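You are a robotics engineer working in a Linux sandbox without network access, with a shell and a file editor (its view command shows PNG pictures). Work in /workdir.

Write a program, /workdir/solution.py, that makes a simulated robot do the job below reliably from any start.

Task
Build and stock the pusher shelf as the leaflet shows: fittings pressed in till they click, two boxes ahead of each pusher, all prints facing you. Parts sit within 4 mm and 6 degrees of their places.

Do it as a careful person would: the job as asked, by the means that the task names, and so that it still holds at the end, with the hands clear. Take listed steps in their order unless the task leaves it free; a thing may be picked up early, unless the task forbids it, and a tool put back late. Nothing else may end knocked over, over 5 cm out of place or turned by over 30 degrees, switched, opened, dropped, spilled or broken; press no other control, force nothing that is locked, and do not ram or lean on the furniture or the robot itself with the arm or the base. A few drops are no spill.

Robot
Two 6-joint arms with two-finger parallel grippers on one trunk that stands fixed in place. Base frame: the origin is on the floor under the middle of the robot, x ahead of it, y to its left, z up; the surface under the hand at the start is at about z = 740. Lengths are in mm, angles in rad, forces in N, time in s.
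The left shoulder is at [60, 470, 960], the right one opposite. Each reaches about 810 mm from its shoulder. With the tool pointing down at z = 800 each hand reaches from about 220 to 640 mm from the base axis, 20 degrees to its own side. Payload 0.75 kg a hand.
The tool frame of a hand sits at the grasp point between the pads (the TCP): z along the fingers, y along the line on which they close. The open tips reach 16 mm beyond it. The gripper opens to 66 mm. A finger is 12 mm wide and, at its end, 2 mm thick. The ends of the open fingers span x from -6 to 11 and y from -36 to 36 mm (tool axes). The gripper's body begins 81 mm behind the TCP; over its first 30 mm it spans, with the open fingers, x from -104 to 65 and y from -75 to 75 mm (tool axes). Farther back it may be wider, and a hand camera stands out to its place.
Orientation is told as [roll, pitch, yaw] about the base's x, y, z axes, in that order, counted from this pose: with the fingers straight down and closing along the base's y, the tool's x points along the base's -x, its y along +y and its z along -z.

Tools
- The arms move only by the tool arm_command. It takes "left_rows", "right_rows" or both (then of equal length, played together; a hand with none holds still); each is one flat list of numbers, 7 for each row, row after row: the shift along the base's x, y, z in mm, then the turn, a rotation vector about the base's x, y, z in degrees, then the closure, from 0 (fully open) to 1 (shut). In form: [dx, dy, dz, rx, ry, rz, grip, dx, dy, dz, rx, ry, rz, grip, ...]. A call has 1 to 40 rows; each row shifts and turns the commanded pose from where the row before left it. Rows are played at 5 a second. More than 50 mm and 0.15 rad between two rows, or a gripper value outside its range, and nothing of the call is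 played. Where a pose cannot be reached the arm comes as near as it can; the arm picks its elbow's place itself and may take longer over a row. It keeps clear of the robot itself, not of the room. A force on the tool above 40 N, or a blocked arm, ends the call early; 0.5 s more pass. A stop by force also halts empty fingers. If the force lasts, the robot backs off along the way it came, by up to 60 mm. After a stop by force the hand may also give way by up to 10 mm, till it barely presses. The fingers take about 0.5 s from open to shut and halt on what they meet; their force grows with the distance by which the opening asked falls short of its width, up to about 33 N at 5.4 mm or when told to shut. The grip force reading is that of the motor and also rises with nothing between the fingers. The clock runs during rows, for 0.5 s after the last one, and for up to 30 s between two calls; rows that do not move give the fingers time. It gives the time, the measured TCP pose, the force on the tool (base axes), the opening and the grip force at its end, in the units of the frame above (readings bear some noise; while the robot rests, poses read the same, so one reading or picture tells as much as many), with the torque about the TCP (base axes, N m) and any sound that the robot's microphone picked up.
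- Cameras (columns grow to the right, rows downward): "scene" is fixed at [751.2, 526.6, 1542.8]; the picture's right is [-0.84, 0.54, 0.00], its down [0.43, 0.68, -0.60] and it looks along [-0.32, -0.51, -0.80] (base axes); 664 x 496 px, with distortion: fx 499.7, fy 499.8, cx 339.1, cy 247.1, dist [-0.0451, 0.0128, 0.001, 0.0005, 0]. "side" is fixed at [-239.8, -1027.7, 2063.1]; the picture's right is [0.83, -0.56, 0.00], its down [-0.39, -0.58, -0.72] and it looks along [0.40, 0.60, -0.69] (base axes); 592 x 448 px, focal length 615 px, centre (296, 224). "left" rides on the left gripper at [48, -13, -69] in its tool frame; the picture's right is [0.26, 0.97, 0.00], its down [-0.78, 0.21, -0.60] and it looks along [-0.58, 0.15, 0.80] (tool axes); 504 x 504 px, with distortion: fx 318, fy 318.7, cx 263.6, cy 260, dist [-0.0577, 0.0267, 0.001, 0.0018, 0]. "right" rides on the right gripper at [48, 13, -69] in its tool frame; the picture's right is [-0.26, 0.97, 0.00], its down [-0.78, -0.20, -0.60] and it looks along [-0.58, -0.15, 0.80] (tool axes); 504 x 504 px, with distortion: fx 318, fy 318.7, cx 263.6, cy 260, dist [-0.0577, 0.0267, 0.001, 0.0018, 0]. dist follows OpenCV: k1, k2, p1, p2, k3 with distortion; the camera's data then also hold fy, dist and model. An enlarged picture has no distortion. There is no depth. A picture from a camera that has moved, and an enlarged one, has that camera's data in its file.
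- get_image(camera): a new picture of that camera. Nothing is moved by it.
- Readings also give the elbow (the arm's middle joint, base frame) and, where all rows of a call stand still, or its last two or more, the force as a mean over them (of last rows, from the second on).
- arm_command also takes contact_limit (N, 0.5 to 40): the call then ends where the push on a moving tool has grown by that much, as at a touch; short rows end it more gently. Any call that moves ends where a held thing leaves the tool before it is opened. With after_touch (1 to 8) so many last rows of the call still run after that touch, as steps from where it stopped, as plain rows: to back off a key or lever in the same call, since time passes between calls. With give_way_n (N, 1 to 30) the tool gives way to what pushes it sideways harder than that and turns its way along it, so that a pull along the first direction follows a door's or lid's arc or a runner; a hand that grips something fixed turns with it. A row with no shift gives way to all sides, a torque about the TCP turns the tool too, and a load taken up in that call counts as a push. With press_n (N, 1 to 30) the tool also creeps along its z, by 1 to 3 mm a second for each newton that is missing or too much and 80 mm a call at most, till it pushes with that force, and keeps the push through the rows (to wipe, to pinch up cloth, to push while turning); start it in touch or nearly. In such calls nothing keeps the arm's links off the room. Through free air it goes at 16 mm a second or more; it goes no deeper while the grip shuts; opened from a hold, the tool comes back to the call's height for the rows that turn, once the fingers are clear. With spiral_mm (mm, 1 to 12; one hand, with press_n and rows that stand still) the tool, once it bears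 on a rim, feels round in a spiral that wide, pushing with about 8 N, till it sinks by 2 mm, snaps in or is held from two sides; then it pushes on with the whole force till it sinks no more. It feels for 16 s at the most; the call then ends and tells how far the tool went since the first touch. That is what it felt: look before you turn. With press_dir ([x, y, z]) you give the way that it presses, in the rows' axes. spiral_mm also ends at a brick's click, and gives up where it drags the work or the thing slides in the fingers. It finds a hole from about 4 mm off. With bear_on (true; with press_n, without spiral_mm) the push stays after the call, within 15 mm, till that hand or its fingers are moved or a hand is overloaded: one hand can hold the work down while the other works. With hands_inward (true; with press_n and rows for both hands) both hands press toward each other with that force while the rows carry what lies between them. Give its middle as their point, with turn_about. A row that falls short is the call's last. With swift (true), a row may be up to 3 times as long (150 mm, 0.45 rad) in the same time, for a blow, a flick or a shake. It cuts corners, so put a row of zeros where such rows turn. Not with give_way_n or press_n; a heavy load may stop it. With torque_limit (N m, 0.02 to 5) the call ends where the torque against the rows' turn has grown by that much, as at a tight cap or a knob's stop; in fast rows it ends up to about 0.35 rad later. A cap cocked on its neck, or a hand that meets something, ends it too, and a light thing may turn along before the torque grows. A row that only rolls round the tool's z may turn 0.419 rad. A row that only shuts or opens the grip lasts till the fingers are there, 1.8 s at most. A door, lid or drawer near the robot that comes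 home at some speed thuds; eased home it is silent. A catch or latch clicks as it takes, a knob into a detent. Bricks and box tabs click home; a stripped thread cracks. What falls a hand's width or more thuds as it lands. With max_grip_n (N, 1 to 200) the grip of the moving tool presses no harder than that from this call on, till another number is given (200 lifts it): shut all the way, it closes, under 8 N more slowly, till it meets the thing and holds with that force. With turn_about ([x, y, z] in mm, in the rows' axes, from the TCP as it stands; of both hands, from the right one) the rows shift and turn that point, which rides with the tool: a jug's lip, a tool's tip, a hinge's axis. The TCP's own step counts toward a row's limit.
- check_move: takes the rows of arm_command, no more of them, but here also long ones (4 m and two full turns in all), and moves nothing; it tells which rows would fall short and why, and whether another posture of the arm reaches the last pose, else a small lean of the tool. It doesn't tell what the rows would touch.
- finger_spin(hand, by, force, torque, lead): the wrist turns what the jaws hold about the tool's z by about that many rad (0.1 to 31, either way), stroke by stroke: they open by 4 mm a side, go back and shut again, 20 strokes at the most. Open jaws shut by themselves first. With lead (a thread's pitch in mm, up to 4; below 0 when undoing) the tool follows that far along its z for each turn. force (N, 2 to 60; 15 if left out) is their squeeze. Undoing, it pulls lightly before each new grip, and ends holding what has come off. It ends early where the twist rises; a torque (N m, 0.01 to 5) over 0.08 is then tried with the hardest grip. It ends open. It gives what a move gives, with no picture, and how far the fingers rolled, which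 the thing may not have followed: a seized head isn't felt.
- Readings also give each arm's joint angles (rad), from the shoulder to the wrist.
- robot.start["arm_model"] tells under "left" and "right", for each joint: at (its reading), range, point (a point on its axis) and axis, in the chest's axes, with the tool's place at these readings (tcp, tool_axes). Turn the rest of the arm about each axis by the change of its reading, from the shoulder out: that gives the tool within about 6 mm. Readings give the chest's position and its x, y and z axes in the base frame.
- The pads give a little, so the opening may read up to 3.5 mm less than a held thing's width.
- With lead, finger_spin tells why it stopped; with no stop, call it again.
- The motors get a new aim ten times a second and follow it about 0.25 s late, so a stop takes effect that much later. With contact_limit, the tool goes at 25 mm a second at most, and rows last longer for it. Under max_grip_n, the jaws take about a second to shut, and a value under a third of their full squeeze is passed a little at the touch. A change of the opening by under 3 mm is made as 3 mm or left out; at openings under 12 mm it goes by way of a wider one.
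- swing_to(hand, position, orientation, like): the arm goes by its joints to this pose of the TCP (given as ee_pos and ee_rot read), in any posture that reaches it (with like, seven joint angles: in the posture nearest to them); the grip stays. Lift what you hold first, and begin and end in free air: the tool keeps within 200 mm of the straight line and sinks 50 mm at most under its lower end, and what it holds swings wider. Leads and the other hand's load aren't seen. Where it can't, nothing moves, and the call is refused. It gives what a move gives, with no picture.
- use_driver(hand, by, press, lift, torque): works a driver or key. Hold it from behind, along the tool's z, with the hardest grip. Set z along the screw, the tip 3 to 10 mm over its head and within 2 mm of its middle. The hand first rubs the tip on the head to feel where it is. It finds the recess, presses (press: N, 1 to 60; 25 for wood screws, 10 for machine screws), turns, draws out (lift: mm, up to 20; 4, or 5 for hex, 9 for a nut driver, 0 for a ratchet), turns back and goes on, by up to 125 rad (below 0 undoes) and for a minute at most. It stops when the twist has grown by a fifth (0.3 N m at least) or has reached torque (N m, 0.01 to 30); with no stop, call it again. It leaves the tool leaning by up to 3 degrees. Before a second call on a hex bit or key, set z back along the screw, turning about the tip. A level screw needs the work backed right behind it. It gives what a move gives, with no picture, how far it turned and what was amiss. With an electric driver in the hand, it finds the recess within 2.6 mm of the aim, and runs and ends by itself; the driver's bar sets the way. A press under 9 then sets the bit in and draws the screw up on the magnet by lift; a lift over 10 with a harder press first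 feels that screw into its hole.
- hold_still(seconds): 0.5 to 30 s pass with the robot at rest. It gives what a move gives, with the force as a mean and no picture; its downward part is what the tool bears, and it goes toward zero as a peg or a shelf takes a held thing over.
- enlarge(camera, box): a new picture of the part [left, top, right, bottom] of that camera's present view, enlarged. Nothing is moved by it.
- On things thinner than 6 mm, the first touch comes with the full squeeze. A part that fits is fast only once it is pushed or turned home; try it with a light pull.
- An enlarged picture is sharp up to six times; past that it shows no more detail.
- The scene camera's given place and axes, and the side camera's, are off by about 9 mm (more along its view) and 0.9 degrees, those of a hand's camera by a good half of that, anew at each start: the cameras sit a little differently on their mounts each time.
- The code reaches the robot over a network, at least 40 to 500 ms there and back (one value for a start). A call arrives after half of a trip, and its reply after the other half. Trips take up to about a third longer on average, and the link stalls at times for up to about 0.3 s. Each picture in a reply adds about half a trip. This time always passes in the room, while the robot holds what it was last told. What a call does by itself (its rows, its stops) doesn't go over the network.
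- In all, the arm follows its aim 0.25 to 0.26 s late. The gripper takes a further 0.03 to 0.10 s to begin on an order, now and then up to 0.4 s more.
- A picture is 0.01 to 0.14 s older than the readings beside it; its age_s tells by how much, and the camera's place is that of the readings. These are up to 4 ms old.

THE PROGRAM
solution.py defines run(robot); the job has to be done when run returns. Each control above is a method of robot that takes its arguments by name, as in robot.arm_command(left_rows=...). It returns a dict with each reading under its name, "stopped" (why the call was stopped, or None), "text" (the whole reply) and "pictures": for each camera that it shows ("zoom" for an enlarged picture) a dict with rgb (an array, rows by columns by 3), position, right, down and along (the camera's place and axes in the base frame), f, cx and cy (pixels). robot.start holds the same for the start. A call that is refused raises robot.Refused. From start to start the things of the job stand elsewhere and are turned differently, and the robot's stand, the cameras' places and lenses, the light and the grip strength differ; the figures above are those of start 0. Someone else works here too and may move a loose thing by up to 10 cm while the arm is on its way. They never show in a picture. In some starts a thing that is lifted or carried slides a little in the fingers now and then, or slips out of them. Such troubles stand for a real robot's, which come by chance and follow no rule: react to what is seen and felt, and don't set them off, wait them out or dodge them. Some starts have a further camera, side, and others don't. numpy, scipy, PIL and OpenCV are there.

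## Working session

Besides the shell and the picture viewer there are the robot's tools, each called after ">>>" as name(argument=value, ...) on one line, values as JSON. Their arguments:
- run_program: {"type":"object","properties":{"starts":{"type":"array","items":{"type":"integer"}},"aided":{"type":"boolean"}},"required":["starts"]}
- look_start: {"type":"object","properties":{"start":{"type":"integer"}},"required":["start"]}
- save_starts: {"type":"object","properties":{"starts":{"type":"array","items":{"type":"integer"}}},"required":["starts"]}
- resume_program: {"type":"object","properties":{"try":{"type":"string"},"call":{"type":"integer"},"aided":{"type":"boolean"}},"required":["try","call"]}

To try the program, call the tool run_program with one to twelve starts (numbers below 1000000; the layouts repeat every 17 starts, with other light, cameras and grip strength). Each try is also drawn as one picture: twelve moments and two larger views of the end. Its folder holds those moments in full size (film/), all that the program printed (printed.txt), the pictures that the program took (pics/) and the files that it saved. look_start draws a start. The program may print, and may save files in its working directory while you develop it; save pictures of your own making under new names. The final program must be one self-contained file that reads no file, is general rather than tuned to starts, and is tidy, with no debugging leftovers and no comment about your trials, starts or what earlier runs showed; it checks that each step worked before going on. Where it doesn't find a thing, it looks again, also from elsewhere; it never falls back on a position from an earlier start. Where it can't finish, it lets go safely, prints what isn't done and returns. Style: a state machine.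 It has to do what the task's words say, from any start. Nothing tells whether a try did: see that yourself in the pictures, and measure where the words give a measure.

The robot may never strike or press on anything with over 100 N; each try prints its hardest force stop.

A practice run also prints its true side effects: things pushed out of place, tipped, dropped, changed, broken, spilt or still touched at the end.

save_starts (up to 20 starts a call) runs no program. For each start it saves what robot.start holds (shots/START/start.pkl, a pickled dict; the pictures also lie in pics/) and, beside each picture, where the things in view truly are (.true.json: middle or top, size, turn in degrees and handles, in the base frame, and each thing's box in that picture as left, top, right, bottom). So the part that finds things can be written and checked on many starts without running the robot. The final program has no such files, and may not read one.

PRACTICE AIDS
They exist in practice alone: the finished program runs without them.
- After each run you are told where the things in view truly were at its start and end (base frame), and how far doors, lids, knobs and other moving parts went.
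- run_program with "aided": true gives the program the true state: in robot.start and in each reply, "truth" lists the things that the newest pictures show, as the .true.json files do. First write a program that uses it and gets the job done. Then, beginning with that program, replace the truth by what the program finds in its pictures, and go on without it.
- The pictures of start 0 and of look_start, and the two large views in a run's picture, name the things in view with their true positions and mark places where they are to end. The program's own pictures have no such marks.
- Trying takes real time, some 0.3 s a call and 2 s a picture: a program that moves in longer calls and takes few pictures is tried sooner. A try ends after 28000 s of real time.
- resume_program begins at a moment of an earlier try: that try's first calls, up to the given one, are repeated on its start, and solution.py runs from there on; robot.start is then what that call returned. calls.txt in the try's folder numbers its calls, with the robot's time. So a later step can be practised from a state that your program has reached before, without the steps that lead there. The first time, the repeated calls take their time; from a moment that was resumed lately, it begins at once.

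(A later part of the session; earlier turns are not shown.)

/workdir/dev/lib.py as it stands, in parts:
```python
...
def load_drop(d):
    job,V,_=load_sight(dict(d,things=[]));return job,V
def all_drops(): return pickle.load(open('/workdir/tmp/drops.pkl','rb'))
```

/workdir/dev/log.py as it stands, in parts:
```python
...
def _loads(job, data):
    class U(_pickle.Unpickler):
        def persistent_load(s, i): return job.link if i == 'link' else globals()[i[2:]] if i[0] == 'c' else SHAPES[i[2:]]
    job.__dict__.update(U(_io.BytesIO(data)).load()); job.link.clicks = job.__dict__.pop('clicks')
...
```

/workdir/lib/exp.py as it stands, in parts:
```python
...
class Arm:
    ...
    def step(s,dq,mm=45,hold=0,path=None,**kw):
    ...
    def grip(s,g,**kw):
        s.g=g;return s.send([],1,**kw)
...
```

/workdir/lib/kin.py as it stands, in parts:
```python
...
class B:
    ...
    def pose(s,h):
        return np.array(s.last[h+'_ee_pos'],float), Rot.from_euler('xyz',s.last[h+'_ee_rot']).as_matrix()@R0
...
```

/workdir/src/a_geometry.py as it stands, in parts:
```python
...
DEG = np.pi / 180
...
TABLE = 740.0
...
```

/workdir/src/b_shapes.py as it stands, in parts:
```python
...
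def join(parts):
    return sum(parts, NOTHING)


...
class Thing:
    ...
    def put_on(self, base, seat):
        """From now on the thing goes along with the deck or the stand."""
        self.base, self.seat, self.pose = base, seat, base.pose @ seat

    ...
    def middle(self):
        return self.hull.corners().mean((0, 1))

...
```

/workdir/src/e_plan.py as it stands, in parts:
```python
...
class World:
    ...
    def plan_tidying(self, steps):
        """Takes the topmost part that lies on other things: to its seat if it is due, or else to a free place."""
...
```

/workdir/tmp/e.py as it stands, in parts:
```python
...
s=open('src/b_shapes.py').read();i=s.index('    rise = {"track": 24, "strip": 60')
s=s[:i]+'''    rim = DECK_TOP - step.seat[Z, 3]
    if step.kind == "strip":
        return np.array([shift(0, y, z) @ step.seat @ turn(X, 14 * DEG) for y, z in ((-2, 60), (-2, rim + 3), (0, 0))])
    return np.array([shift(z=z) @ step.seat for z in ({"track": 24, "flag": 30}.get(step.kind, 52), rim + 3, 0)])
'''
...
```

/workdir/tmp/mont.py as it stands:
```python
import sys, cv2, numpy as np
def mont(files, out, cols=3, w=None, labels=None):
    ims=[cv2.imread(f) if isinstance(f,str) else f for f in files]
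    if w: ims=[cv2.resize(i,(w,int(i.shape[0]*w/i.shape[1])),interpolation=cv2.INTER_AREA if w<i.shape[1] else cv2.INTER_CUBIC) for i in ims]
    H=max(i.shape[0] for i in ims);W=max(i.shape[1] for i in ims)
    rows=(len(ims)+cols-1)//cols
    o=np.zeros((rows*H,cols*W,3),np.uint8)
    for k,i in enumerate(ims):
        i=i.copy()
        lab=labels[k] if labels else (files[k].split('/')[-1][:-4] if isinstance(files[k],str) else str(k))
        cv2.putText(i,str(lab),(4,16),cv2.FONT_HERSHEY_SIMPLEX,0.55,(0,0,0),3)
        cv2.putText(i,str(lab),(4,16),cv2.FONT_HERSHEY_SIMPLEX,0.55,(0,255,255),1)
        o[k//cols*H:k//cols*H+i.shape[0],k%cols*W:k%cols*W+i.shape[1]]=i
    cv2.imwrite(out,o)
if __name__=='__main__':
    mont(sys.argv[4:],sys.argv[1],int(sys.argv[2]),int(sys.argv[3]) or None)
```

```bash
cd /workdir; cat src/f_eyes.py; cat tmp/o1.txt tmp/o2.txt | cut -c1-200
```

```text
# ----------------------------------------------------------------------------------------------- looking

FIXED = np.zeros(6)
ON_TABLE = np.array([4, 4, 0, 0, 0, 0.04])
IN_SLOT = np.array([1.5, 1.5, 1, 0.04, 0.015, 0.015])
BORNE = np.array([6, 6, 3, 0.02, 0.02, 0.12])
PROPPED = np.array([3, 3, 1.5, 0.03, 0.03, 0.04])
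ON_DECK = np.array([2.5, 2.5, 2.5, 0.08, 0.04, 0.03])
IN_LANE = np.array([2.5, 0.7, 2.5, 0.012, 0.06, 0.012])
JOINT_DRIFT = np.array([0.003, 0.003, 0.003, 0.006, 0.006, 0.006])
FAR, NEAR = (26, 16, 9, 5, 3), (18, 12, 12, 8, 5, 3, 3)
FOUND, SURE = 0.3, 0.45
# Pale and clear things are easily imagined in other things' edges, so more is asked of them.
LEAST_MERIT = {"track": 0.5, "divider": 0.7, "fence": 0.55, "strip": 0.55}

# Viewpoints of the left arm, mirrored for the right: x, y, azimuth, elevation, distance and roll.
DECK_VIEWS = ((0, 0, -10, 45, 380, 25), (0, 0, -85, 48, 340, -20), (0, 0, -125, 58, 350, 0), (0, 0, -45, 70, 330, 40))
CLOSE_VIEWS = ((0, 0, -30, 80, 360, 0), (0, 0, 15, 58, 340, 0), (0, 0, -85, 58, 340, 0))
TABLE_VIEWS = ((370, 60, -25, 78, 370, 0), (560, 60, -35, 62, 400, 0), (330, 330, 0, 80, 400, 0), (600, 340, 0, 68, 410, 0),
               (480, 430, -75, 85, 400, 0), (480, 230, -80, 62, 370, 0), (480, 330, 70, 65, 360, 0))
TABLE_REGION = np.array([[190.0, -520.0], [850.0, 580.0]])


class Eyes:
    """Takes pictures with the hand cameras and brings the world up to date from them."""

    def __init__(self, link, world):
        self.link, self.world, self.arms = link, world, world.arms
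        self.misses = Counter()

    def look(self, arm, target=None, radius=110.0):
        """A view from where the hand is; with a target, the part around it enlarged."""
        if target is None:
            picture = self.link.call("get_image", camera=arm.side)["pictures"][arm.side]
        else:
            lens = self.link.robot.start["pictures"][arm.side]
            x, y, depth = apply(invert(arm.tool @ arm.mount), target)
            size = min(lens["rgb"].shape[:2])
            half = np.clip(radius * lens["f"] / depth, 45, size / 2)
            column, row = np.clip(np.array([x, y]) * lens["f"] / depth + [lens["cx"], lens["cy"]], half, size - half)
            box = [int(edge) for edge in (column - half, row - half, column + half, row + half)]
            picture = self.link.call("enlarge", camera=arm.side, box=box)["pictures"]["zoom"]
        view, other = View(picture, arm), self.arms[OTHER[arm.side]]
        view.others = arm_blocks(other.side, other.joints, other.width)
        return view

    def measure(self, views, freedoms, reaches, steady=None):
        """Fits things, each with its freedom, and the drift of the joints, except those of a steady arm.

        Gives the share of each outline that fits.  Nothing is changed if the first thing is not there.
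        """
        world, things = self.world, list(freedoms)
        starts = np.array([world.likely_pose(thing) for thing in things])
        pivots = np.array([make_pose(start[:3, :3], TIP) if thing in world.holders
                           else shift(*thing.shape.hull.at(start).corners().mean((0, 1))) for thing, start in zip(things, starts)])
        spreads = np.array([FIXED if side == steady else JOINT_DRIFT for side in self.arms] + list(freedoms.values()))
        initial = np.array([arm.offsets - arm.usual_offsets for arm in self.arms.values()] + [FIXED] * len(things))
        free = spreads > 0

        def place(values):
            motions = initial.copy()
            motions[free] = values
            for arm, drift in zip(self.arms.values(), motions):
                arm.offsets = arm.usual_offsets + drift
            for view in views:
                arm = self.arms[view.side]
                view.pose = tool_pose(arm.side, view.joints + arm.offsets) @ arm.mount
            world.set_local_poses(dict(zip(things, pivots @ twist(motions[2:]) @ invert(pivots) @ starts)))

        around = [thing for thing in world.things if thing not in freedoms]
        match = fit(views, things, place, spreads[free], reaches, around, initial=initial[free], thorough=True)
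        shares = {thing: share(match, index) for index, thing in enumerate(things)}
        if shares[things[0]] < FOUND:
            place(initial[free])
        world.set_local_poses({thing: start for thing, start in zip(things[1:], starts[1:])
                               if shares[thing] < (FOUND if thing in world.holders or thing.base else SURE)})
        return shares

    def freedom(self, thing):
        """How far a thing may have shifted and turned; the ends of the clear fence are too faint to trust."""
        world = self.world
        trust = np.array([0.4 if thing.kind == "fence" else 1, 1, 1, 1, 1, 1])
        if thing in world.holders:
            _, closing, along = abs(world.local_pose(thing)[:3, :3])
            return trust * np.append(2.5 - 2.1 * closing, 0.027 + 0.053 * closing - 0.015 * along)
        if thing.base is world.stand:
            return trust * IN_SLOT
        if thing.base and thing.kind in BOX_LOOKS:
            return IN_LANE
        return ON_DECK if thing.base else PROPPED if thing.is_propped else ON_TABLE

    def landmarks(self, views, *things):
        """Things, and the others near them that the views show, each with its freedom."""
        hulls = join([thing.hull for thing in things])
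        near = [thing for thing in self.world.things if thing.kind != "leaflet" and not (thing.base and thing.kind in BOX_LOOKS)
                and thing not in self.world.holders and thing.hull.gap(hulls, 80) < 80 and any(view.shows(thing.hull.corners()).any() for view in views)]
        return {thing: FIXED if thing.base and thing not in things else self.freedom(thing) for thing in (*things, *near)}

    def with_riders(self, thing):
        """A thing with a wide freedom, and what it carries."""
        return {thing: 1.5 * self.freedom(thing), **{rider: FIXED for rider in self.world.things if rider.base is thing}}

    def catch(self, views, thing):
        """Tries a thing at several poses near its own, as it may have slid, and keeps the one that fits best."""
        world = self.world
        steady = OTHER[world.holders[thing].side] if thing in world.holders else None
        freedoms = self.with_riders(thing)

        def present():
            return world.local_pose(thing), [arm.offsets for arm in self.arms.values()]

        def restore(pose, offsets):
            for arm, own in zip(self.arms.values(), offsets):
                arm.offsets = own
            world.set_local_poses({thing: pose})

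        pose, offsets = best = present()
        guesses = [guess for guess in pose @ shift(*thing.shape.slides.T) if freedoms[thing][Z] or abs(guess - pose)[Z, 3] < 2]
        if steady:
            guesses += list(shift(*TIP) @ turn(Y, np.array([-15, -8, 8, 15]) * DEG) @ shift(*-TIP) @ pose)
        least = FOUND
        for k, guess in enumerate(guesses):
            restore(guess, offsets)
            found = self.measure(views, freedoms, FAR, steady)[thing] - 0.09 * (k > 0)
            if found > least:
                least, best = found, present()
            if least > 0.8:
                break
        restore(*best)

    def confirm(self, views, *things, afresh=False):
        """Measures things among their neighbours; it is trouble if one is not about where it was."""
        shares = dict.fromkeys(things, 0) if afresh else self.measure(views, self.landmarks(views, *things), NEAR)
        doubtful = [thing for thing in things if shares[thing] < SURE]
        for thing in dict.fromkeys(thing.base if thing.base is self.world.stand else thing for thing in doubtful):
            self.catch(views, thing)
        if doubtful:
            shares = self.measure(views, self.landmarks(views, *things), NEAR)
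        for thing in things:
            if shares[thing] < FOUND:
                raise Trouble(f"the {thing.kind} is not where it was")

    # -- finding things

    def find(self, views, wanted, region, toppled=False, propped=False):
        """Searches a region for things that are not known yet, as many of each kind as are wanted.

        The more often a fallen thing was sought in vain, the less is asked of a guess at it.
        """
        world, wanted = self.world, Counter(wanted)
        chart = Chart([view.without(world.things) for view in views], *region)
        guesses = [guess for kind, count in wanted.items() for guess in
                   candidates(chart, kind, SHAPES[kind].rests[:None if toppled or kind == "divider" else 1], 2 * count + 2)]
        strays = [thing for kind in wanted if propped for thing in Swarm(views, kind, world.things, world.random).search(region.mean(0), 14)]
        guesses += [(merit_of(views, thing, world.things), thing) for thing in strays]
        for merit, thing in sorted(guesses, key=lambda guess: 0.05 * (guess[1] in strays) - guess[0]):
            least = max(LEAST_MERIT.get(thing.kind, 0) * (0.9 * 0.85 ** self.misses[thing.kind] if thing in strays else 1), FOUND)
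            if merit > least and wanted[thing.kind] > 0 and world.has_room_for(thing):
                wanted[thing.kind] -= 1
                world.things.append(thing if thing.kind in BOX_LOOKS or thing in strays else polished(chart.views, thing))
        if propped:
            self.misses = Counter({kind: self.misses[kind] + 1 for kind in +wanted})

    def audit(self, views):
        """Finds deck and stand anew, and forgets the parts on the table that the views show to be gone."""
        world = self.world
        for base in (world.deck, world.stand):
            self.follow(views, base)
        for thing in (thing for thing in world.loose if not thing.base):
            shown = [view for view in best_views(views, thing) if view.shows(thing.hull.corners()).mean() > 0.7]
            if len(shown) > 1 and self.measure(shown, self.landmarks(shown, thing), NEAR)[thing] * (0.5 + likeness(shown, thing)) < SURE:
                world.things.remove(thing)

    def follow(self, views, base):
        """Looks for the deck or the stand at and around its old place; what it carries goes along."""
        world, old = self.world, base.pose
        chart = Chart(views, old[:2, 3] - 240, old[:2, 3] + 240)
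        found = [rival.pose for merit, rival in candidates(chart, "slab" if base is world.deck else "stand", [np.eye(4)], 3) if merit > FOUND]
        best, least = old, FOUND
        for k, pose in enumerate([old, *found]):
            world.set_local_poses({base: pose @ turn(Z, np.pi * (pose[:2, X] @ old[:2, X] < 0))})
            shown = [view for view in best_views(views, base) if view.shows(base.hull.corners()).mean() > 0.6]
            if len(shown) > 1:
                merit = self.measure(shown, self.with_riders(base), FAR)[base] - 0.03 * (k > 0)
                if merit > least:
                    best, least = base.pose, merit
            elif k == 0:
                break
        world.set_local_poses({base: best})

    def find_stand_parts(self, views):
        """Finds which way round the stand is, by its flag, and what it holds."""
        stand = self.world.stand

        def yellowness(pose):
            card = apply(pose @ IN_STAND["flag"], [(x, 0, z) for x in (-12, 0, 12) for z in (35, 55, 75)])
            return sum((view.shows(card) & hues(view.image)["yellow"][tuple(view.project(card).astype(int).clip(0, 500).T[::-1])]).sum()
                       for view in views)

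        stand.pose = max((stand.pose, stand.pose @ turn(Z, np.pi)), key=yellowness)
        self.world.expect_in_stand(IN_STAND)

    def find_leaflet(self, views):
        """The leaflet's board stands behind the deck; if it is not seen, it is taken to be right behind it."""
        world = self.world
        back, (x, y) = world.deck.hull.corners()[..., X].max(), world.deck.pose[:2, 3]
        chart = Chart([view.without(world.things) for view in views], (x + 60, y - 200), (x + 330, y + 200))
        boards = [Thing("leaflet", on_table(*pose[:2, 3], FACING_ROBOT + wrap(2 * (yaw_of(pose) - FACING_ROBOT)) / 2))
                  for pose in chart.search("leaflet", np.eye(4), 4)]
        guesses = [(share(settle(best_views(views, board, 5), board, reaches=(20, 12, 7, 4, 3))), board) for board in boards]
        guesses = [(found, board) for found, board in guesses if found > 0.45 and board.pose[X, 3] > back]
        world.things.append(max(guesses, key=lambda guess: guess[0])[1] if guesses
                            else Thing("leaflet", on_table(back + 50, y, FACING_ROBOT)))

    def recalibrate(self, views, reaches):
        things = [thing for thing in self.world.things if thing.kind in ("deck", "stand", *BOX_LOOKS)]
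        fit(views, things, *calibration(self.arms, views, things, 0.5), reaches)
        for arm in self.arms.values():
            arm.usual_offsets = arm.offsets
0 track | track* 0.59 e1 | left 22s
1 flag | flag 0.83 e-1 | left 13s
2 divider | divider 1.14 e2 | left 13s
3 divider | divider 1.06 e4 | left track(best 0.22) 33s
4 track | track* 0.82 e2 | left track(best 0.29) 23s
5 purple | purple 0.48 e5 | left track(best 0.07) 26s
6 track | track 0.65 e1 | left 20s
7 flag | flag* 0.58 e-1 | left 10s
8 track | track* 0.59 e2, orange 0.38 e2 | left teal(best 0.28) 32s
9 track | track 0.69 e1 | left 20s
10 divider | divider* 0.97 e4, flag* 0.65 e-1 | left 22s
11 track | track 0.77 e2, orange* 0.35 e297 | left track(best 0.45) 29s
12 track | track* 0.61 e3 | left 22s
13 divider | divider* 1.26 e2, divider 0.68 e2 | left 15s
14 purple | purple* 0.52 e4 | left 12s
15 track | track* 0.60 e2 | left 23s
16 flag | flag* 0.54 e-1 | left 14s
17 divider | divider 1.24 e2 | left 14s
18 strip | strip* 1.15 e2 | left divider(best 0.13) 29s
19 purple | purple* 0.65 e1 | left divider(best 0.08) 22s
20 track | track* 0.75 e1 | left divider(best 0.18) 34s
21 flag |  | left divider(best 0.41) flag(best 0.25) 22s
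22 track | track 0.73 e0 | left divider(best 0.47) 32s
23 teal | teal* 0.75 e2 | left divider(best 0.12) 20s
24 track | track* 0.79 e2 | left 20s
25 divider | divider* 1.03 e2 | left 13s
26 divider | divider* 0.88 e5 | left 14s
27 fence |  | left track(best 0.19) divider(best 0.27) fence(best 0.35) 42s
28 teal | teal 0.67 e4 | left track(best 0.27) divider(best 0.51) 39s
29 orange | orange* 0.78 e2 | left 12s
30 track | track* 0.70 e2, orange 0.64 e2 | left 28s
31 divider | divider 1.26 e1 | left track(best 0.23) 35s
32 divider | divider* 1.21 e1, orange* 0.66 e13 | left track(best 0.28) 35s
33 strip | strip* 1.24 e1 | left track(best 0.20) 37s
34 teal | track* 0.78 e3, teal* 0.63 e3 | left track(best 0.35) 29s
35 divider | divider* 1.19 e1 | left 16s
36 teal | teal* 0.60 e2 | left 8s
37 track | track 0.84 e1 | left 23s
38 track | purple 0.49 e2 | left track(best 0.28) 29s
39 divider | divider* 1.27 e1 | left track(best 0.16) 35s
40 fence | fence 0.60 e1 | left track(best 0.25) 29s
41 divider | divider* 1.03 e3 | left 16s
42 divider | divider* 0.95 e3 | left 14s
43 track | track 0.86 e2 | left 23s
44 orange | orange* 0.72 e4 | left 10s
45 purple | purple 0.87 e1 | left 10s
46 strip | strip* 1.04 e1 | left 20s
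47 track | track* 0.54 e-1, purple* 0.39 e-1 | left teal(best 0.27) 32s
48 divider | teal 0.44 e-1 | left track(best 0.15) divider(best 0.40) 40s
```

```bash
cd /workdir; cat dev/tdrops.py; cat dev/tplan.py; cat dev/dry.py; cat dev/log.py
```

```text
exec(open('/workdir/dev/lib.py').read())
D=all_drops();ims=[];last=None;out={}
for i in eval(sys.argv[1]):
    d=D[i];job,V=load_drop(d);w=job.world;V=V[:3];job.todo=list(STEPS);job.lost={};job.eyes.misses=Counter();t0=time.time()
    if last and last[0]==d['run']:
        for t in last[1]:
            if job.missing(t.kind).total()>(t.kind==d['kind']) and w.has_room_for(t): w.things.append(t)
    job.eyes.audit(V);known=list(w.things);miss=job.missing();log=[]
    room=w.has_room_for;mo=merit_of;M={}
    def merit_of(views,t,around=()):
        M[t]=mo(views,t,around);return M[t]
    job.eyes.find(V,miss,job.focus+[[-230],[230]],toppled=True,propped=True);merit_of=mo
    new=[t for t in w.things if t not in known]
    T=[true_thing(u) for u in d['truth']];U=[(true_thing(u).kind,np.array(u['centre'])) for u in d['truth']]
    G=align([t for t in known if t.kind in BOX_LOOKS or t.kind=='deck'],T) if T else np.eye(4)
    def e(t):
        c=apply(t.pose,{'track':(0,0,10.5),'divider':(0,0,22)}.get(t.kind,t.shape.hull.poses[0,:3,3]))
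        return min((norm(apply(G,u)-c) for k,u in U if k==t.kind),default=-1)
    print(i,d['kind'],'|',', '.join('%s%s %.2f e%.0f'%(t.kind,'*'*int(t.is_propped),M.get(t,0),e(t)) for t in new),'| left',*['%s(best %.2f)'%(k,max([m for t,m in M.items() if t.kind==k and t not in new and room(t)],default=0)) for k in job.missing()],'%.0fs'%(time.time()-t0),flush=True)
    last=(d['run'],[t for t in w.things if t.kind not in('deck','stand','leaflet') and not t.base and (t in new or t.is_propped or last and t in last[1])])
    out[i]=_dumps(job)
pickle.dump(out,open(f'/workdir/tmp/found_{sys.argv[2]}.pkl','wb'))
exec(open('/workdir/dev/lib.py').read())
class DArm:
    def __init__(s,side): s.side=side;s.load=None;s.joints=HOME[side];s.width=66;s.mount=Arm(Link(FakeRobot(first_start("042_start2"))),side).mount
    blocks=Arm.blocks
def world(st):
    w=World({s:DArm(s) for s in SIGN});T=[t for t in map(true_thing,truths(st))]
    f=[t for t in T if t.kind=='fence'][0];w.stand=Thing('stand',f.pose@invert(IN_STAND['fence']));w.deck=[t for t in T if t.kind=='deck'][0]
    T+=[w.stand,Thing('flag',w.stand.pose@IN_STAND['flag'])]
    c=np.concatenate([t.hull.corners().reshape(-1,3) for t in T])[:,:2];w.bounds=np.array([c.min(0)-[0,15],c.max(0)])
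    T.append(Thing('leaflet',on_table(max(w.stand.pose[0,3]+35+330,w.deck.hull.corners()[...,0].max()+60),w.deck.pose[1,3],-np.pi/2)));w.things=T
    for t in T:
        if t.kind in IN_STAND: t.put_on(w.stand,IN_STAND[t.kind])
    for k in BOX_LOOKS:
        if sum(t.kind==k for t in T)<2: print('missing',k)
    return w
def lean(T): return round(np.arccos(-T[2,2].clip(-1,1))/DEG)
def simulate(st):
    w=world(st%100);w.random=np.random.default_rng(st//100)
    if st>=100:
        for t in w.things:
            if not t.base: t.pose=slid(t.pose,w.random.normal(0,(1.5,1.5,.01)))
        w.set_local_poses({})
    todo=list(STEPS);out=[];t0=time.time()
    for it in range(45):
        if not todo: break
        steps=[s for s in todo if s.stage==todo[0].stage];things=[t for t in w.loose if t.kind==steps[0].kind]
        if not things: todo=todo[len(steps):];continue
        try: p=w.plan_part(steps,things) if w.deck_is_placed() else w.plan_deck([s for s in todo if s.kind=='track'])
        except Trouble as e: out.append(str(e));break
        if not p: out.append('FAIL '+(steps[0].name if w.deck_is_placed() else 'deck'));break
        L=p.legs
        if p.thing is w.deck:
            out.append('DECK%s(%d,%d,%d)'%(L[0].side[0]+'%d:%d'%(L[0].grip.width,lean(L[0].grip.pose)),*L[0].target[-1][:2,3],yaw_of(L[0].target[-1])/DEG));w.deck.pose=slid(L[0].target[-1],w.random.normal(0,(4,4,.02))*(st>=100));w.set_local_poses({})
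        elif L[0].grip.width==0: out.append('DRAG%s%d'%(L[0].side[0],lean(p.thing.pose@L[0].grip.pose)));p.thing.pose=L[0].target[-1]
        elif p.step is None: out.append('%s>%s%d'%(p.thing.kind[:2],L[0].side[0],p.score));p.thing.pose=slid(L[0].target,w.random.normal(0,(1.5,1.5,.01))*(st>=100));p.thing.moves+=1
        else:
            out.append('%s%s%d/%d'%(p.thing.kind[:2],'H'*(len(L)-1)+('p' if p.thing.kind=='track' and L[-1].grip.width<9 else ''),p.score,lean(w.deck.pose@L[-1].target@L[-1].grip.pose)))
            for o in w.built:
                if o.kind==p.thing.kind and o.kind in BOX_LOOKS: o.put_on(w.deck,shift(y=28)@o.seat)
            p.thing.put_on(w.deck,L[-1].target);todo.remove(p.step)
            if p.thing.kind in('track','strip','flag'):
                g=w.touch(BUILDER,p.thing,(0,0,9.4 if p.thing.kind=='track' else 36 if p.thing.kind=='strip' else 86));out[-1]+='t%d'%lean(p.thing.pose@g.pose) if g.merit>-500 else 'NOTOUCH'
    print(st,'%.0fs'%(time.time()-t0),*out,flush=True)
    return w,todo
if __name__=='__main__':
    import multiprocessing as mp
    def f(st): return top(simulate(st)[0].things)
    S=list(eval(sys.argv[1]));mont(mp.Pool(2).map(f,S,1),'/workdir/tmp/a.png',4,labels=list(map(str,S)))
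exec(open('/workdir/dev/lib.py').read())
import traceback
class Dry:
    """moves ideally, shows the old pictures"""
    Refused=ZeroDivisionError
    def __init__(s,R,job):
        s.start=R.start;s.job=job;s.n=R.n;s.t=0;s.pics={}
        for n,kw,r in R.C[:R.n+12]:
            if n in('get_image','enlarge'): s.pics[n,kw['camera']]=r
    def get_image(s,camera): return {'pictures':s.pics['get_image',camera]['pictures']}
    def enlarge(s,camera,box): return {'pictures':{'zoom':s.pics['get_image',camera]['pictures'][camera]}}
    def arm_command(s,**kw):
        out={'text':'','stopped':None}
        for side in SIGN:
            if side+'_rows' in kw and len(kw)==1:
                a=s.job.arms[side];T=tool_pose(side,a.aim)@invert(TOOL_DOWN);out[side+'_ee_pos']=T[:3,3];out[side+'_ee_rot']=Rotation.from_matrix(T[:3,:3]).as_euler('xyz')
                out[side+'_width']=a.width if a.load else 66*(1-a.closure)
        return out
def dry(run,n,name,steps=1):
    job,st=job_at(run,n,name);job.link.robot=Dry(job.link.robot,job)
    for k in range(steps):
        t=time.time()
        try: nm=st.__name__;st=st();print(run,nm,'->',st and st.__name__,'%.0fs'%(time.time()-t),[a.tool[:3,3].round() for a in job.arms.values()])
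        except Trouble as e: print(run,nm,'trouble',e);st=job.recover
        except Exception: traceback.print_exc();break
    return job


import pickle as _pickle, time as _time, traceback as _tb, io as _io, base64 as _b64, sys as _sys
np.set_printoptions(suppress=True, precision=1, linewidth=200)
class _P(_pickle.Pickler):
    def persistent_id(s, o):
        if isinstance(o, type) and globals().get(o.__name__) is o and o.__name__ not in ('Counter',): return 'c:' + o.__name__
        if isinstance(o, Link): return 'link'
        if isinstance(o, Shape): return 's:' + [k for k, v in SHAPES.items() if v is o][0]
def _dumps(job):
    f = _io.BytesIO(); _P(f).dump(dict(job.__dict__, clicks=job.link.clicks)); return f.getvalue()
def _loads(job, data):
    class U(_pickle.Unpickler):
        def persistent_load(s, i): return job.link if i == 'link' else globals()[i[2:]] if i[0] == 'c' else SHAPES[i[2:]]
    job.__dict__.update(U(_io.BytesIO(data)).load()); job.link.clicks = job.__dict__.pop('clicks')
class _Logger:
    def __init__(s, robot, n=0):
        s.r = robot; s.start = robot.start; s.Refused = robot.Refused; s.n = n; s.f = open('calls.pkl', 'wb'); s.t = 0
        s.put(('start', {'n': n}, robot.start))
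    def put(s, item):
        name, kw, r = item; r = dict(r)
        if 'pictures' in r:
            r['pictures'] = {k: dict(p, rgb=cv2.imencode('.png', p['rgb'])[1]) for k, p in r['pictures'].items() if name in ('start', 'get_image', 'enlarge')}
        _pickle.dump((name, kw, r), s.f); s.f.flush()
    def __getattr__(s, name):
        def f(**kw):
            r = getattr(s.r, name)(**kw); s.n += 1; s.put((name, kw, r)); s.t = r.get('time', s.t)
            if r.get('heard'): _say('      heard', r['heard'])
            return r
        return f
_LOG = [None, None]
def _say(*a, **k):
    if _LOG[0]: print(*a, **k, file=_LOG[0], flush=True)
def _wrap(cls, name, before=None, after=None):
    inner = getattr(cls, name)
    def f(s, *a, **kw):
        t = _time.process_time(); b = before and before(s, *a, **kw)
        try: r = inner(s, *a, **kw)
        except Trouble as e:
            if cls is Job: _say('  TROUBLE in', name, e)
            raise
        if after: after(s, r, b, _time.process_time() - t, *a, **kw)
        return r
    f.__name__ = name; setattr(cls, name, f)
def _n(): return getattr(_LOG[1], 'n', 0)
def _state(name):
    def before(job):
        p = job.plan; d = ''
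        if name == 'reach': d = '%s %s score %.0f at %s legs %s' % (p.thing.kind, p.step and p.step.name, p.score, p.thing.middle, [(l.side, l.grip.width, round(float(np.arccos(-l.grip.pose[2, 2].clip(-1, 1)) / DEG))) for l in p.legs])
        if name == 'slide_deck': d = '%s grip %s %s lean %.0f ' % (p.legs[0].side, p.legs[0].grip.width, apply(p.legs[0].grip.pose, TIP), np.arccos(-p.legs[0].grip.pose[2, 2]) / DEG) + ' -> '.join('%.0f,%.0f,%.0f' % (*q[:2, 3], yaw_of(q) / DEG) for q in p.legs[0].target[[0, -1]])
        _say('[%d t=%.0f] %s %s' % (_n(), getattr(_LOG[1], 't', 0), name, d))
        if isinstance(_LOG[1], _Logger):
            with open('states.pkl', 'ab') as f: _pickle.dump((_n(), name, _dumps(job)), f)
    def after(job, r, b, t):
        if name == 'survey':
            for th in job.world.things: _say('    ', th.kind, th.middle, round(yaw_of(th.pose) / DEG), 'UNREAD' * (th in job.unread))
            _say('     offsets', [a.offsets / DEG for a in job.arms.values()], 'cpu %.0f' % t)
    _wrap(Job, name, before, after)
for _s in 'calibrate survey choose reach pick drag slide_deck hand_over set_down insert fit_in stock press_home check give_up step_done search recover read_box review inspect report park'.split():
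    if hasattr(Job, _s): _state(_s)
def _m0(e, views, fr, reaches, steady=None):
    return {t: t.pose for t in fr}
def _m1(e, r, b, t, views, fr, reaches, steady=None):
    first = next(iter(fr)); held = [a for a in e.arms.values() if a.load]
    d = difference(b[first], first.pose)
    if reaches[0] == 40 and _JOB:
        side, grip, poses = _JOB[0].plan.legs[0]; arm = e.arms[side]; deck = e.world.deck
        return _say('    %d stroke %.0f,%.0f,%.0f z%.1f lead %.0f tips %s w %.1f F %s Tz %s sh %.2f' % (_n(), *deck.pose[:2, 3], yaw_of(deck.pose) / DEG, deck.pose[2, 3] - TABLE, yaw_of(invert(deck.pose) @ arm.tool @ invert(grip.pose)) / DEG, apply(invert(deck.pose) @ arm.tool, TIP) - apply(grip.pose, TIP), arm.width, arm.reading('contact_force'), arm.reading('torque')[2], r[deck]))
    if reaches is FAR: return _say('      try %d' % (100 * r[first]), d[:3], end='')
    _say('    %d measure %s d=%s' % (_n(), ' '.join('%s%d' % (k.kind[:2], 100 * v) for k, v in r.items()), d * [1, 1, 1, 57, 57, 57]), 'drift', *[((e.arms[v.side].offsets - e.arms[v.side].usual_offsets) * 1e3).round().astype(int) for v in views],
         *['hand %s' % (difference(np.eye(4), shift(*-TIP) @ a.load.pose @ a.load.grip.pose @ shift(*TIP)) * [1, 1, 1, 57, 57, 57]) for a in held], '%.1fs' % t)
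_wrap(Eyes, 'measure', _m0, _m1)
_wrap(Job, 'sight', None, lambda j, r, b, t, th, *a, **k: _say('      sight', difference(j.plan.legs[-1].target, r) * [1, 1, 1, 57, 57, 57]))
_wrap(Arm, 'home_in', lambda s, *a, **k: _n(), lambda s, r, b, t, *a, **k: _say('    %d home_in %d moves left %s' % (_n(), _n() - b, r)))
_wrap(Arm, 'push', None, lambda s, r, b, t, *a, **k: _say('    %d push F %s tip %s' % (_n(), s.reading('contact_force'), apply(s.tool, TIP))))
_wrap(Arm, 'ease', None, lambda s, r, b, t, *a, **k: _say('    %d ease F %s tip %s' % (_n(), s.reading('contact_force'), apply(s.tool, TIP))))
_wrap(Arm, 'take_weight', None, lambda s, r, b, t, *a, **k: _say('    %d take_weight %s F %s' % (_n(), s.burden * 1e3, s.reading('contact_force'))))
_wrap(Arm, 'touch_down', None, lambda s, r, b, t, *a, **k: _say('    %d touch_down F %s tip %s' % (_n(), s.reading('contact_force'), apply(s.tool, TIP))))
_wrap(Arm, 'take', None, lambda s, r, b, t, *a, **k: _say('    %d take width %.1f tip %s' % (_n(), s.width, apply(s.tool, TIP))))
_RESUME = None
_JOB = []
_STOP = None
def _one_thread():
    import ctypes
    cv2.setNumThreads(1)
        for f in ('scipy_openblas_set_num_threads64_', 'scipy_openblas_set_num_threads'):
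            try: getattr(ctypes.CDLL(p), f)(1)
            except Exception: pass
def run(robot):
    try: _one_thread()
    except Exception as e: print(e)
    _LOG[0] = open('log.txt', 'w'); _LOG[1] = _Logger(robot, _RESUME[0] if _RESUME else 0)
    job = Job(_LOG[1]); state = None; _JOB.append(job)
    if _STOP: _STOP(job)
    if _RESUME:
        job.link.readings.update(_RESUME[4]); _LOG[1].start = _RESUME[3]; job.link.readings.update(robot.start)
        _loads(job, _RESUME[2]); state = getattr(job, _RESUME[1])
    try: job.run(state)
    except Exception: _say(_tb.format_exc()); print(_tb.format_exc()[-600:])
    import resource; _say('END', _n(), _LOG[1].t, 'cpu %.0f' % _time.process_time(), 'MB', resource.getrusage(0).ru_maxrss >> 10)
```

```bash
cd /workdir; cat src/d_arm.py
```

```text
# -------------------------------------------------------------------------------------------------- arms

Load = namedtuple("Load", "thing grip pose")
LEVER = np.array([1, 1, 1, 200, 200, 200])


def squared(pose, grip):
    """A thing's pose in the tool frame, once the fingers have centred it and squared it up between them."""
    pinch = shift(*apply(grip.pose, TIP))
    slip = difference(invert(grip.pose) @ pinch, pose @ pinch) * [1, 0, 1, 0, 1, 0]
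    return shift(*TIP) @ twist(slip) @ shift(*-TIP) @ invert(grip.pose)


class Link:
    """The robot's controls, with its newest readings and what it has heard."""

    def __init__(self, robot):
        self.robot = robot
        self.readings = dict(robot.start)
        self.clicks = 0

    def call(self, control, **arguments):
        try:
            reply = getattr(self.robot, control)(**arguments)
        except self.robot.Refused as refusal:
            raise Trouble(f"{control} was refused: {refusal}") from refusal
        self.readings.update(reply)
        self.clicks += any(sound in str(reply.get("heard")) for sound in ("snap", "click"))
        return reply


class Arm:
    """One arm.  Its joints and its tool are the true ones: the readings plus the calibrated offsets.

    A joint rests below the motor's aim by its sag, and trails it by its play, so the aim is kept count of.
    """

    SAG = np.array([0, -18, -11, 0, 1, 0]) * 1e-3
    PLAY = np.array([4, 13, 7, 2.5, 1.5, 5]) * 1e-3
    STIFFNESS = np.array([200.0, 265.0, 227.0, 40.0, 37.0, 25.0])

    def __init__(self, link, side):
        self.link, self.side = link, side
        self.offsets = self.usual_offsets = np.zeros(6)
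        self.aim, self.burden = self.read_joints, np.zeros(6)
        self.closure = 0.0
        self.load = None
        along = unit(np.array([-0.577, 0.1526 * SIGN[side], 0.8024]))
        right = unit(np.array([0.1526 * SIGN[side], 0.577, 0.0]))
        self.mount = make_pose(np.array([right, np.cross(along, right), along]).T, [47.9, -12.7 * SIGN[side], -69.1])

    def reading(self, name):
        return np.array(self.link.readings[f"{self.side}_{name}"], float)

    @property
    def read_joints(self):
        rotation = Rotation.from_euler("xyz", self.reading("ee_rot")).as_matrix()
        return solve_joints(self.side, make_pose(rotation, self.reading("ee_pos")) @ TOOL_DOWN)

    @property
    def joints(self):
        return self.read_joints + self.offsets

    @property
    def lead(self):
        return self.aim - self.read_joints

    @property
    def tool(self):
        return tool_pose(self.side, self.joints)

    @property
    def width(self):
        return float(self.reading("width"))

    @property
    def is_bearing(self):
        return self.reading("contact_force")[Z] > 9

    @property
    def holding(self):
        """Whether the fingers still have the width of their load between them."""
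        return self.load is not None and max(0.6, self.load.grip.width - 4) < self.width < self.load.grip.width + 3

    def blocks(self, joints=None):
        """The arm with its load, now or at other joint angles."""
        joints = self.joints if joints is None else joints
        body = arm_blocks(self.side, joints, self.width)
        return body + self.load.thing.shape.hull.at(tool_pose(self.side, joints) @ self.load.pose) if self.load else body

    def send(self, rows, **options):
        """Plays rows of shifts and turns; a stop, a pose out of reach or a lost load is trouble."""
        for first in range(0, len(rows), 40):
            flat = [float(value) for row in rows[first:first + 40] for value in (*row, self.closure)]
            reply = self.link.call("arm_command", **{f"{self.side}_rows": flat}, **options)
            short, lost = "out of reach" in reply["text"] and not options, self.load and not self.holding
            if reply["stopped"] or short or lost or options:
                self.aim, self.burden = self.read_joints - self.SAG * bool(reply["stopped"]), np.zeros(6)
            if self.load:
                self.load.thing.pose = self.tool @ self.load.pose
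            if lost:
                raise Trouble(f"the {self.load.thing.kind} has left the {self.side} hand")
            if short:
                raise Trouble(f"the {self.side} arm cannot reach that far")
            if reply["stopped"] and not options and (self.load or "left the tool" not in reply["stopped"]):
                raise Trouble(f"the {self.side} arm was stopped: {reply['stopped']}")

    def play(self, aims, stride):
        """Moves the motors' aim through joint angles."""
        rows, aims = [], [self.aim, *(np.array(aims) - self.offsets)]
        for first, last in zip(aims, aims[1:]):
            for count in itertools.count(1):
                poses = tool_pose(self.side, np.linspace(first, last, count + 1) + self.SAG)
                steps = difference(poses[:-1], poses[1:])
                if norm(steps[:, :3]).max() <= stride and norm(steps[:, 3:]).max() <= min(0.14, stride / 200):
                    break
            rows += list(steps / [1, 1, 1, DEG, DEG, DEG]) + [np.zeros(6)] * (stride > 30)
        self.aim = aims[-1]
        self.send(rows + [np.zeros(6)] * (1 + (stride > 10)))

    def follow(self, path, stride=45.0, free=True):
        """Moves through joint angles, leading each joint by its play; a free move also corrects the count of the aim."""
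        self.offsets = self.usual_offsets + (self.offsets - self.usual_offsets) * np.exp(-norm(path[-1] - self.joints) ** 2)
        mark, lead, aims = self.joints, np.clip(self.lead, -self.PLAY, self.PLAY), []
        for joints in path:
            moving = abs(joints - mark) > 0.001
            mark, lead = np.where(moving, joints, mark), np.where(moving, np.sign(joints - mark) * self.PLAY, lead)
            aims.append(joints + lead)
        self.play(aims, stride)
        if free:
            self.aim = self.aim - np.clip(0.45 * (path[-1] - self.joints), -stride / 1500, stride / 1500)

    def line_to(self, goal, stride):
        path = solve_joints(self.side, between(self.tool, goal, int(norm(difference(self.tool, goal) * LEVER) / stride) + 1))
        if joint_room(path[1:]).min() < min(-0.15, joint_room(path[0])):
            raise Trouble(f"the {self.side} arm cannot reach that far")
        return path[1:]

    def go_straight(self, goal, stride=20.0, free=True):
        self.follow(self.line_to(goal, stride), stride * 1.2, free)

    def haul(self, goal):
        """Moves the tool in a straight line and keeps up the force that it exerts."""
        self.play(self.line_to(goal, 10.0) + self.lead, 12.0)

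    def home_in(self, goal, point=TIP, tolerance=1.0, tries=3, height_weight=0.7):
        """Brings a point of the tool frame, and the yaw, to their goal; gives what is left.

        Small errors are taken up by the wrist and the shoulder alone, as the other joints stick.  Where the
        tool bears on something, it goes no lower.
        """
        weights, wanted_place = np.array([1, 1, height_weight, 70]), apply(goal, point)
        for attempt in itertools.count():
            if self.is_bearing:
                goal = shift(z=max((apply(self.tool, point) - apply(goal, point))[Z], 0)) @ goal
            error = difference(self.tool @ shift(*point), goal @ shift(*point))[[0, 1, 2, 5]]
            if abs(error * weights).max() < tolerance or attempt == tries:
                if self.is_bearing:
                    self.ease()
                return wanted_place - apply(self.tool, point)
            if norm(error[:2]) > 3:
                change = solve_joints(self.side, goal) - self.joints
            else:
                slopes = jacobian(self.side, self.joints, point)[[0, 1, 2, 5]]
                used, wanted = ([1, 3, 4, 5], [0, 1, 2, 3]) if abs(error * weights)[Z] > 0.7 * tolerance else ([3, 4, 5], [0, 1, 3])
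                change = np.zeros(6)
                change[used] = np.linalg.solve(slopes[wanted][:, used], error[wanted])
            self.follow([self.joints + change], 8.0)

    def rise(self, height):
        self.go_straight(raised(self.side, self.tool, height))

    def back_off(self):
        """Draws an empty hand back along its fingers, and lifts a full one, as far as the joints allow."""
        ways = ((0, 50), (25, 40)) if self.load else ((65, 0), (40, 30), (0, 60))
        goals = [raised(self.side, self.tool @ shift(z=-back), height) for back, height in ways]
        self.go_straight(max(goals, key=lambda goal: min(joint_room(solve_joints(self.side, goal)), -0.05)))

    def push(self, force, point=TIP):
        """Leans on a point with this much more downward force, giving each joint its share."""
        torques = jacobian(self.side, self.joints, point)[Z] * -force / 1000
        self.play([self.joints + self.lead + torques / self.STIFFNESS], 4.0)

    def press(self, limit, point=TIP):
        """Pushes down harder and harder, till something clicks or the force is at its limit."""
        clicks = self.link.clicks
        for _ in range(int(limit / 5) + 2):
            if self.link.clicks > clicks or self.reading("contact_force")[Z] > limit - 2:
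                break
            self.push(5, point)

    def touch_down(self):
        """Lowers the tool till it sinks no more."""
        for _ in range(4):
            height = self.tool[Z, 3]
            self.go_straight(shift(z=-3) @ self.tool, 4.0, free=False)
            if self.tool[Z, 3] > height - 1.2:
                break
        if self.is_bearing:
            self.ease()

    def take_weight(self, force):
        """Pulls up with this force, and from then on counts that pull as sag."""
        self.go_straight(shift(z=1) @ self.tool, 4.0, free=False)
        aim = self.aim
        self.push(-force)
        self.aim, self.burden = aim, self.aim - aim

    def feel_in(self, force):
        """Feels round for the opening that the load stands on the rim of."""
        self.send([np.zeros(6)], press_n=force, spiral_mm=4, press_dir=[0, 0, -1])

    def ease(self):
        """Takes back the force that the tool exerts."""
        self.aim, self.burden = self.aim + self.burden, np.zeros(6)
        self.play([self.joints], 10.0)

    def open_to(self, width):
        closure = float(np.clip(1 - width / FULL_OPENING, 0, 1))
        if closure != self.closure:
            self.closure = closure
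            self.send([np.zeros(6)])

    def take(self, thing, grip):
        self.open_to(0)
        self.load = Load(thing, grip, squared(invert(self.tool) @ thing.pose, grip))
        if not self.holding:
            raise Trouble(f"the {self.side} hand has missed the {thing.kind}")
        thing.base = None

    def let_go(self, play):
        self.load = None
        self.open_to(self.width + play)
```

```bash
cd /workdir; cat > dev/tfound.py <<'EOF'
exec(open('/workdir/dev/lib.py').read())
F={**pickle.load(open('/workdir/tmp/found_a.pkl','rb')),**pickle.load(open('/workdir/tmp/found_b.pkl','rb'))}
D=all_drops()
def lean(T): return round(np.arccos(-T[2,2].clip(-1,1))/DEG)
def load(i):
    job,V=load_drop(D[i]);_loads(job,F[i]);return job
def one(i):
    job=load(i);w=job.world;out=[]
    for a in job.arms.values(): a.load=None
    pr=[t for t in w.loose if t.is_propped]
    out.append('propped: '+' '.join('%s(z%.0f,up%s)'%(t.kind,t.middle[2]-TABLE,t.pose[2,:3].round(1)) for t in pr))
    for it in range(5):
        if not [t for t in w.loose if t.is_propped]: break
        t0=time.time()
        p=w.plan_tidying([s for s in job.todo if s.stage==job.todo[0].stage])
        if not p: out.append('NOPLAN %.0fs'%(time.time()-t0));break
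        L=p.legs
        out.append('%s->%s s%.0f w%.0f lean%d legs%d %.0fs'%(p.thing.kind,p.step and p.step.name,p.score,L[0].grip.width,lean(p.thing.pose@L[0].grip.pose),len(L),time.time()-t0))
        if p.step: p.thing.put_on(w.deck,L[-1].target);job.todo.remove(p.step)
        else: p.thing.pose=L[0].target if L[0].grip.width else L[0].target[-1];p.thing.moves+=1
    print(i,' | '.join(out),flush=True)
if __name__=='__main__':
    for i in eval(sys.argv[1]): one(i)
EOF
export OMP_NUM_THREADS=1 OPENBLAS_NUM_THREADS=1
(timeout 550 python3 dev/tfound.py "range(0,24)" > tmp/p1.txt 2>&1 &  timeout 550 python3 dev/tfound.py "range(24,49)" > tmp/p2.txt 2>&1; wait); cat tmp/p1.txt tmp/p2.txt | cut -c1-330
```

```text
Traceback (most recent call last):
  File "/workdir/dev/tfound.py", line 23, in <module>
    for i in eval(sys.argv[1]): one(i)
                                ~~~^^^
  File "/workdir/dev/tfound.py", line 15, in one
    p=w.plan_tidying([s for s in job.todo if s.stage==job.todo[0].stage])
  File "/workdir/src/e_plan.py", line 465, in plan_tidying
    plan = due and self.plan_part(steps, [thing]) or self.plan_clearing([thing])
                                                     ~~~~~~~~~~~~~~~~~~^^^^^^^^^
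  File "/workdir/src/e_plan.py", line 446, in plan_clearing
    plan = self.plan_by_table(thing, keep_out=keep_out)
  File "/workdir/src/e_plan.py", line 244, in plan_by_table
    picks = self.pick_scores(side, thing, thing.pose)
  File "/workdir/src/e_plan.py", line 187, in pick_scores
    floors = [self.deck, self.stand] * Thing(thing.kind, pose).is_propped * (not thing.base)
             ~~~~~~~~~~~~~~~~~~~~~~~~^~~~~~~~~~~~~~~~~~~~~~~~~~~~~~~~~~~~
TypeError: can't multiply sequence by non-int of type 'numpy.bool'
Traceback (most recent call last):
  File "/workdir/dev/tfound.py", line 23, in <module>
    for i in eval(sys.argv[1]): one(i)
                                ~~~^^^
  File "/workdir/dev/tfound.py", line 15, in one
    p=w.plan_tidying([s for s in job.todo if s.stage==job.todo[0].stage])
  File "/workdir/src/e_plan.py", line 465, in plan_tidying
    plan = due and self.plan_part(steps, [thing]) or self.plan_clearing([thing])
                                                     ~~~~~~~~~~~~~~~~~~^^^^^^^^^
  File "/workdir/src/e_plan.py", line 446, in plan_clearing
    plan = self.plan_by_table(thing, keep_out=keep_out)
  File "/workdir/src/e_plan.py", line 244, in plan_by_table
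    picks = self.pick_scores(side, thing, thing.pose)
  File "/workdir/src/e_plan.py", line 187, in pick_scores
    floors = [self.deck, self.stand] * Thing(thing.kind, pose).is_propped * (not thing.base)
             ~~~~~~~~~~~~~~~~~~~~~~~~^~~~~~~~~~~~~~~~~~~~~~~~~~~~~~~~~~~~
TypeError: can't multiply sequence by non-int of type 'numpy.bool'
```

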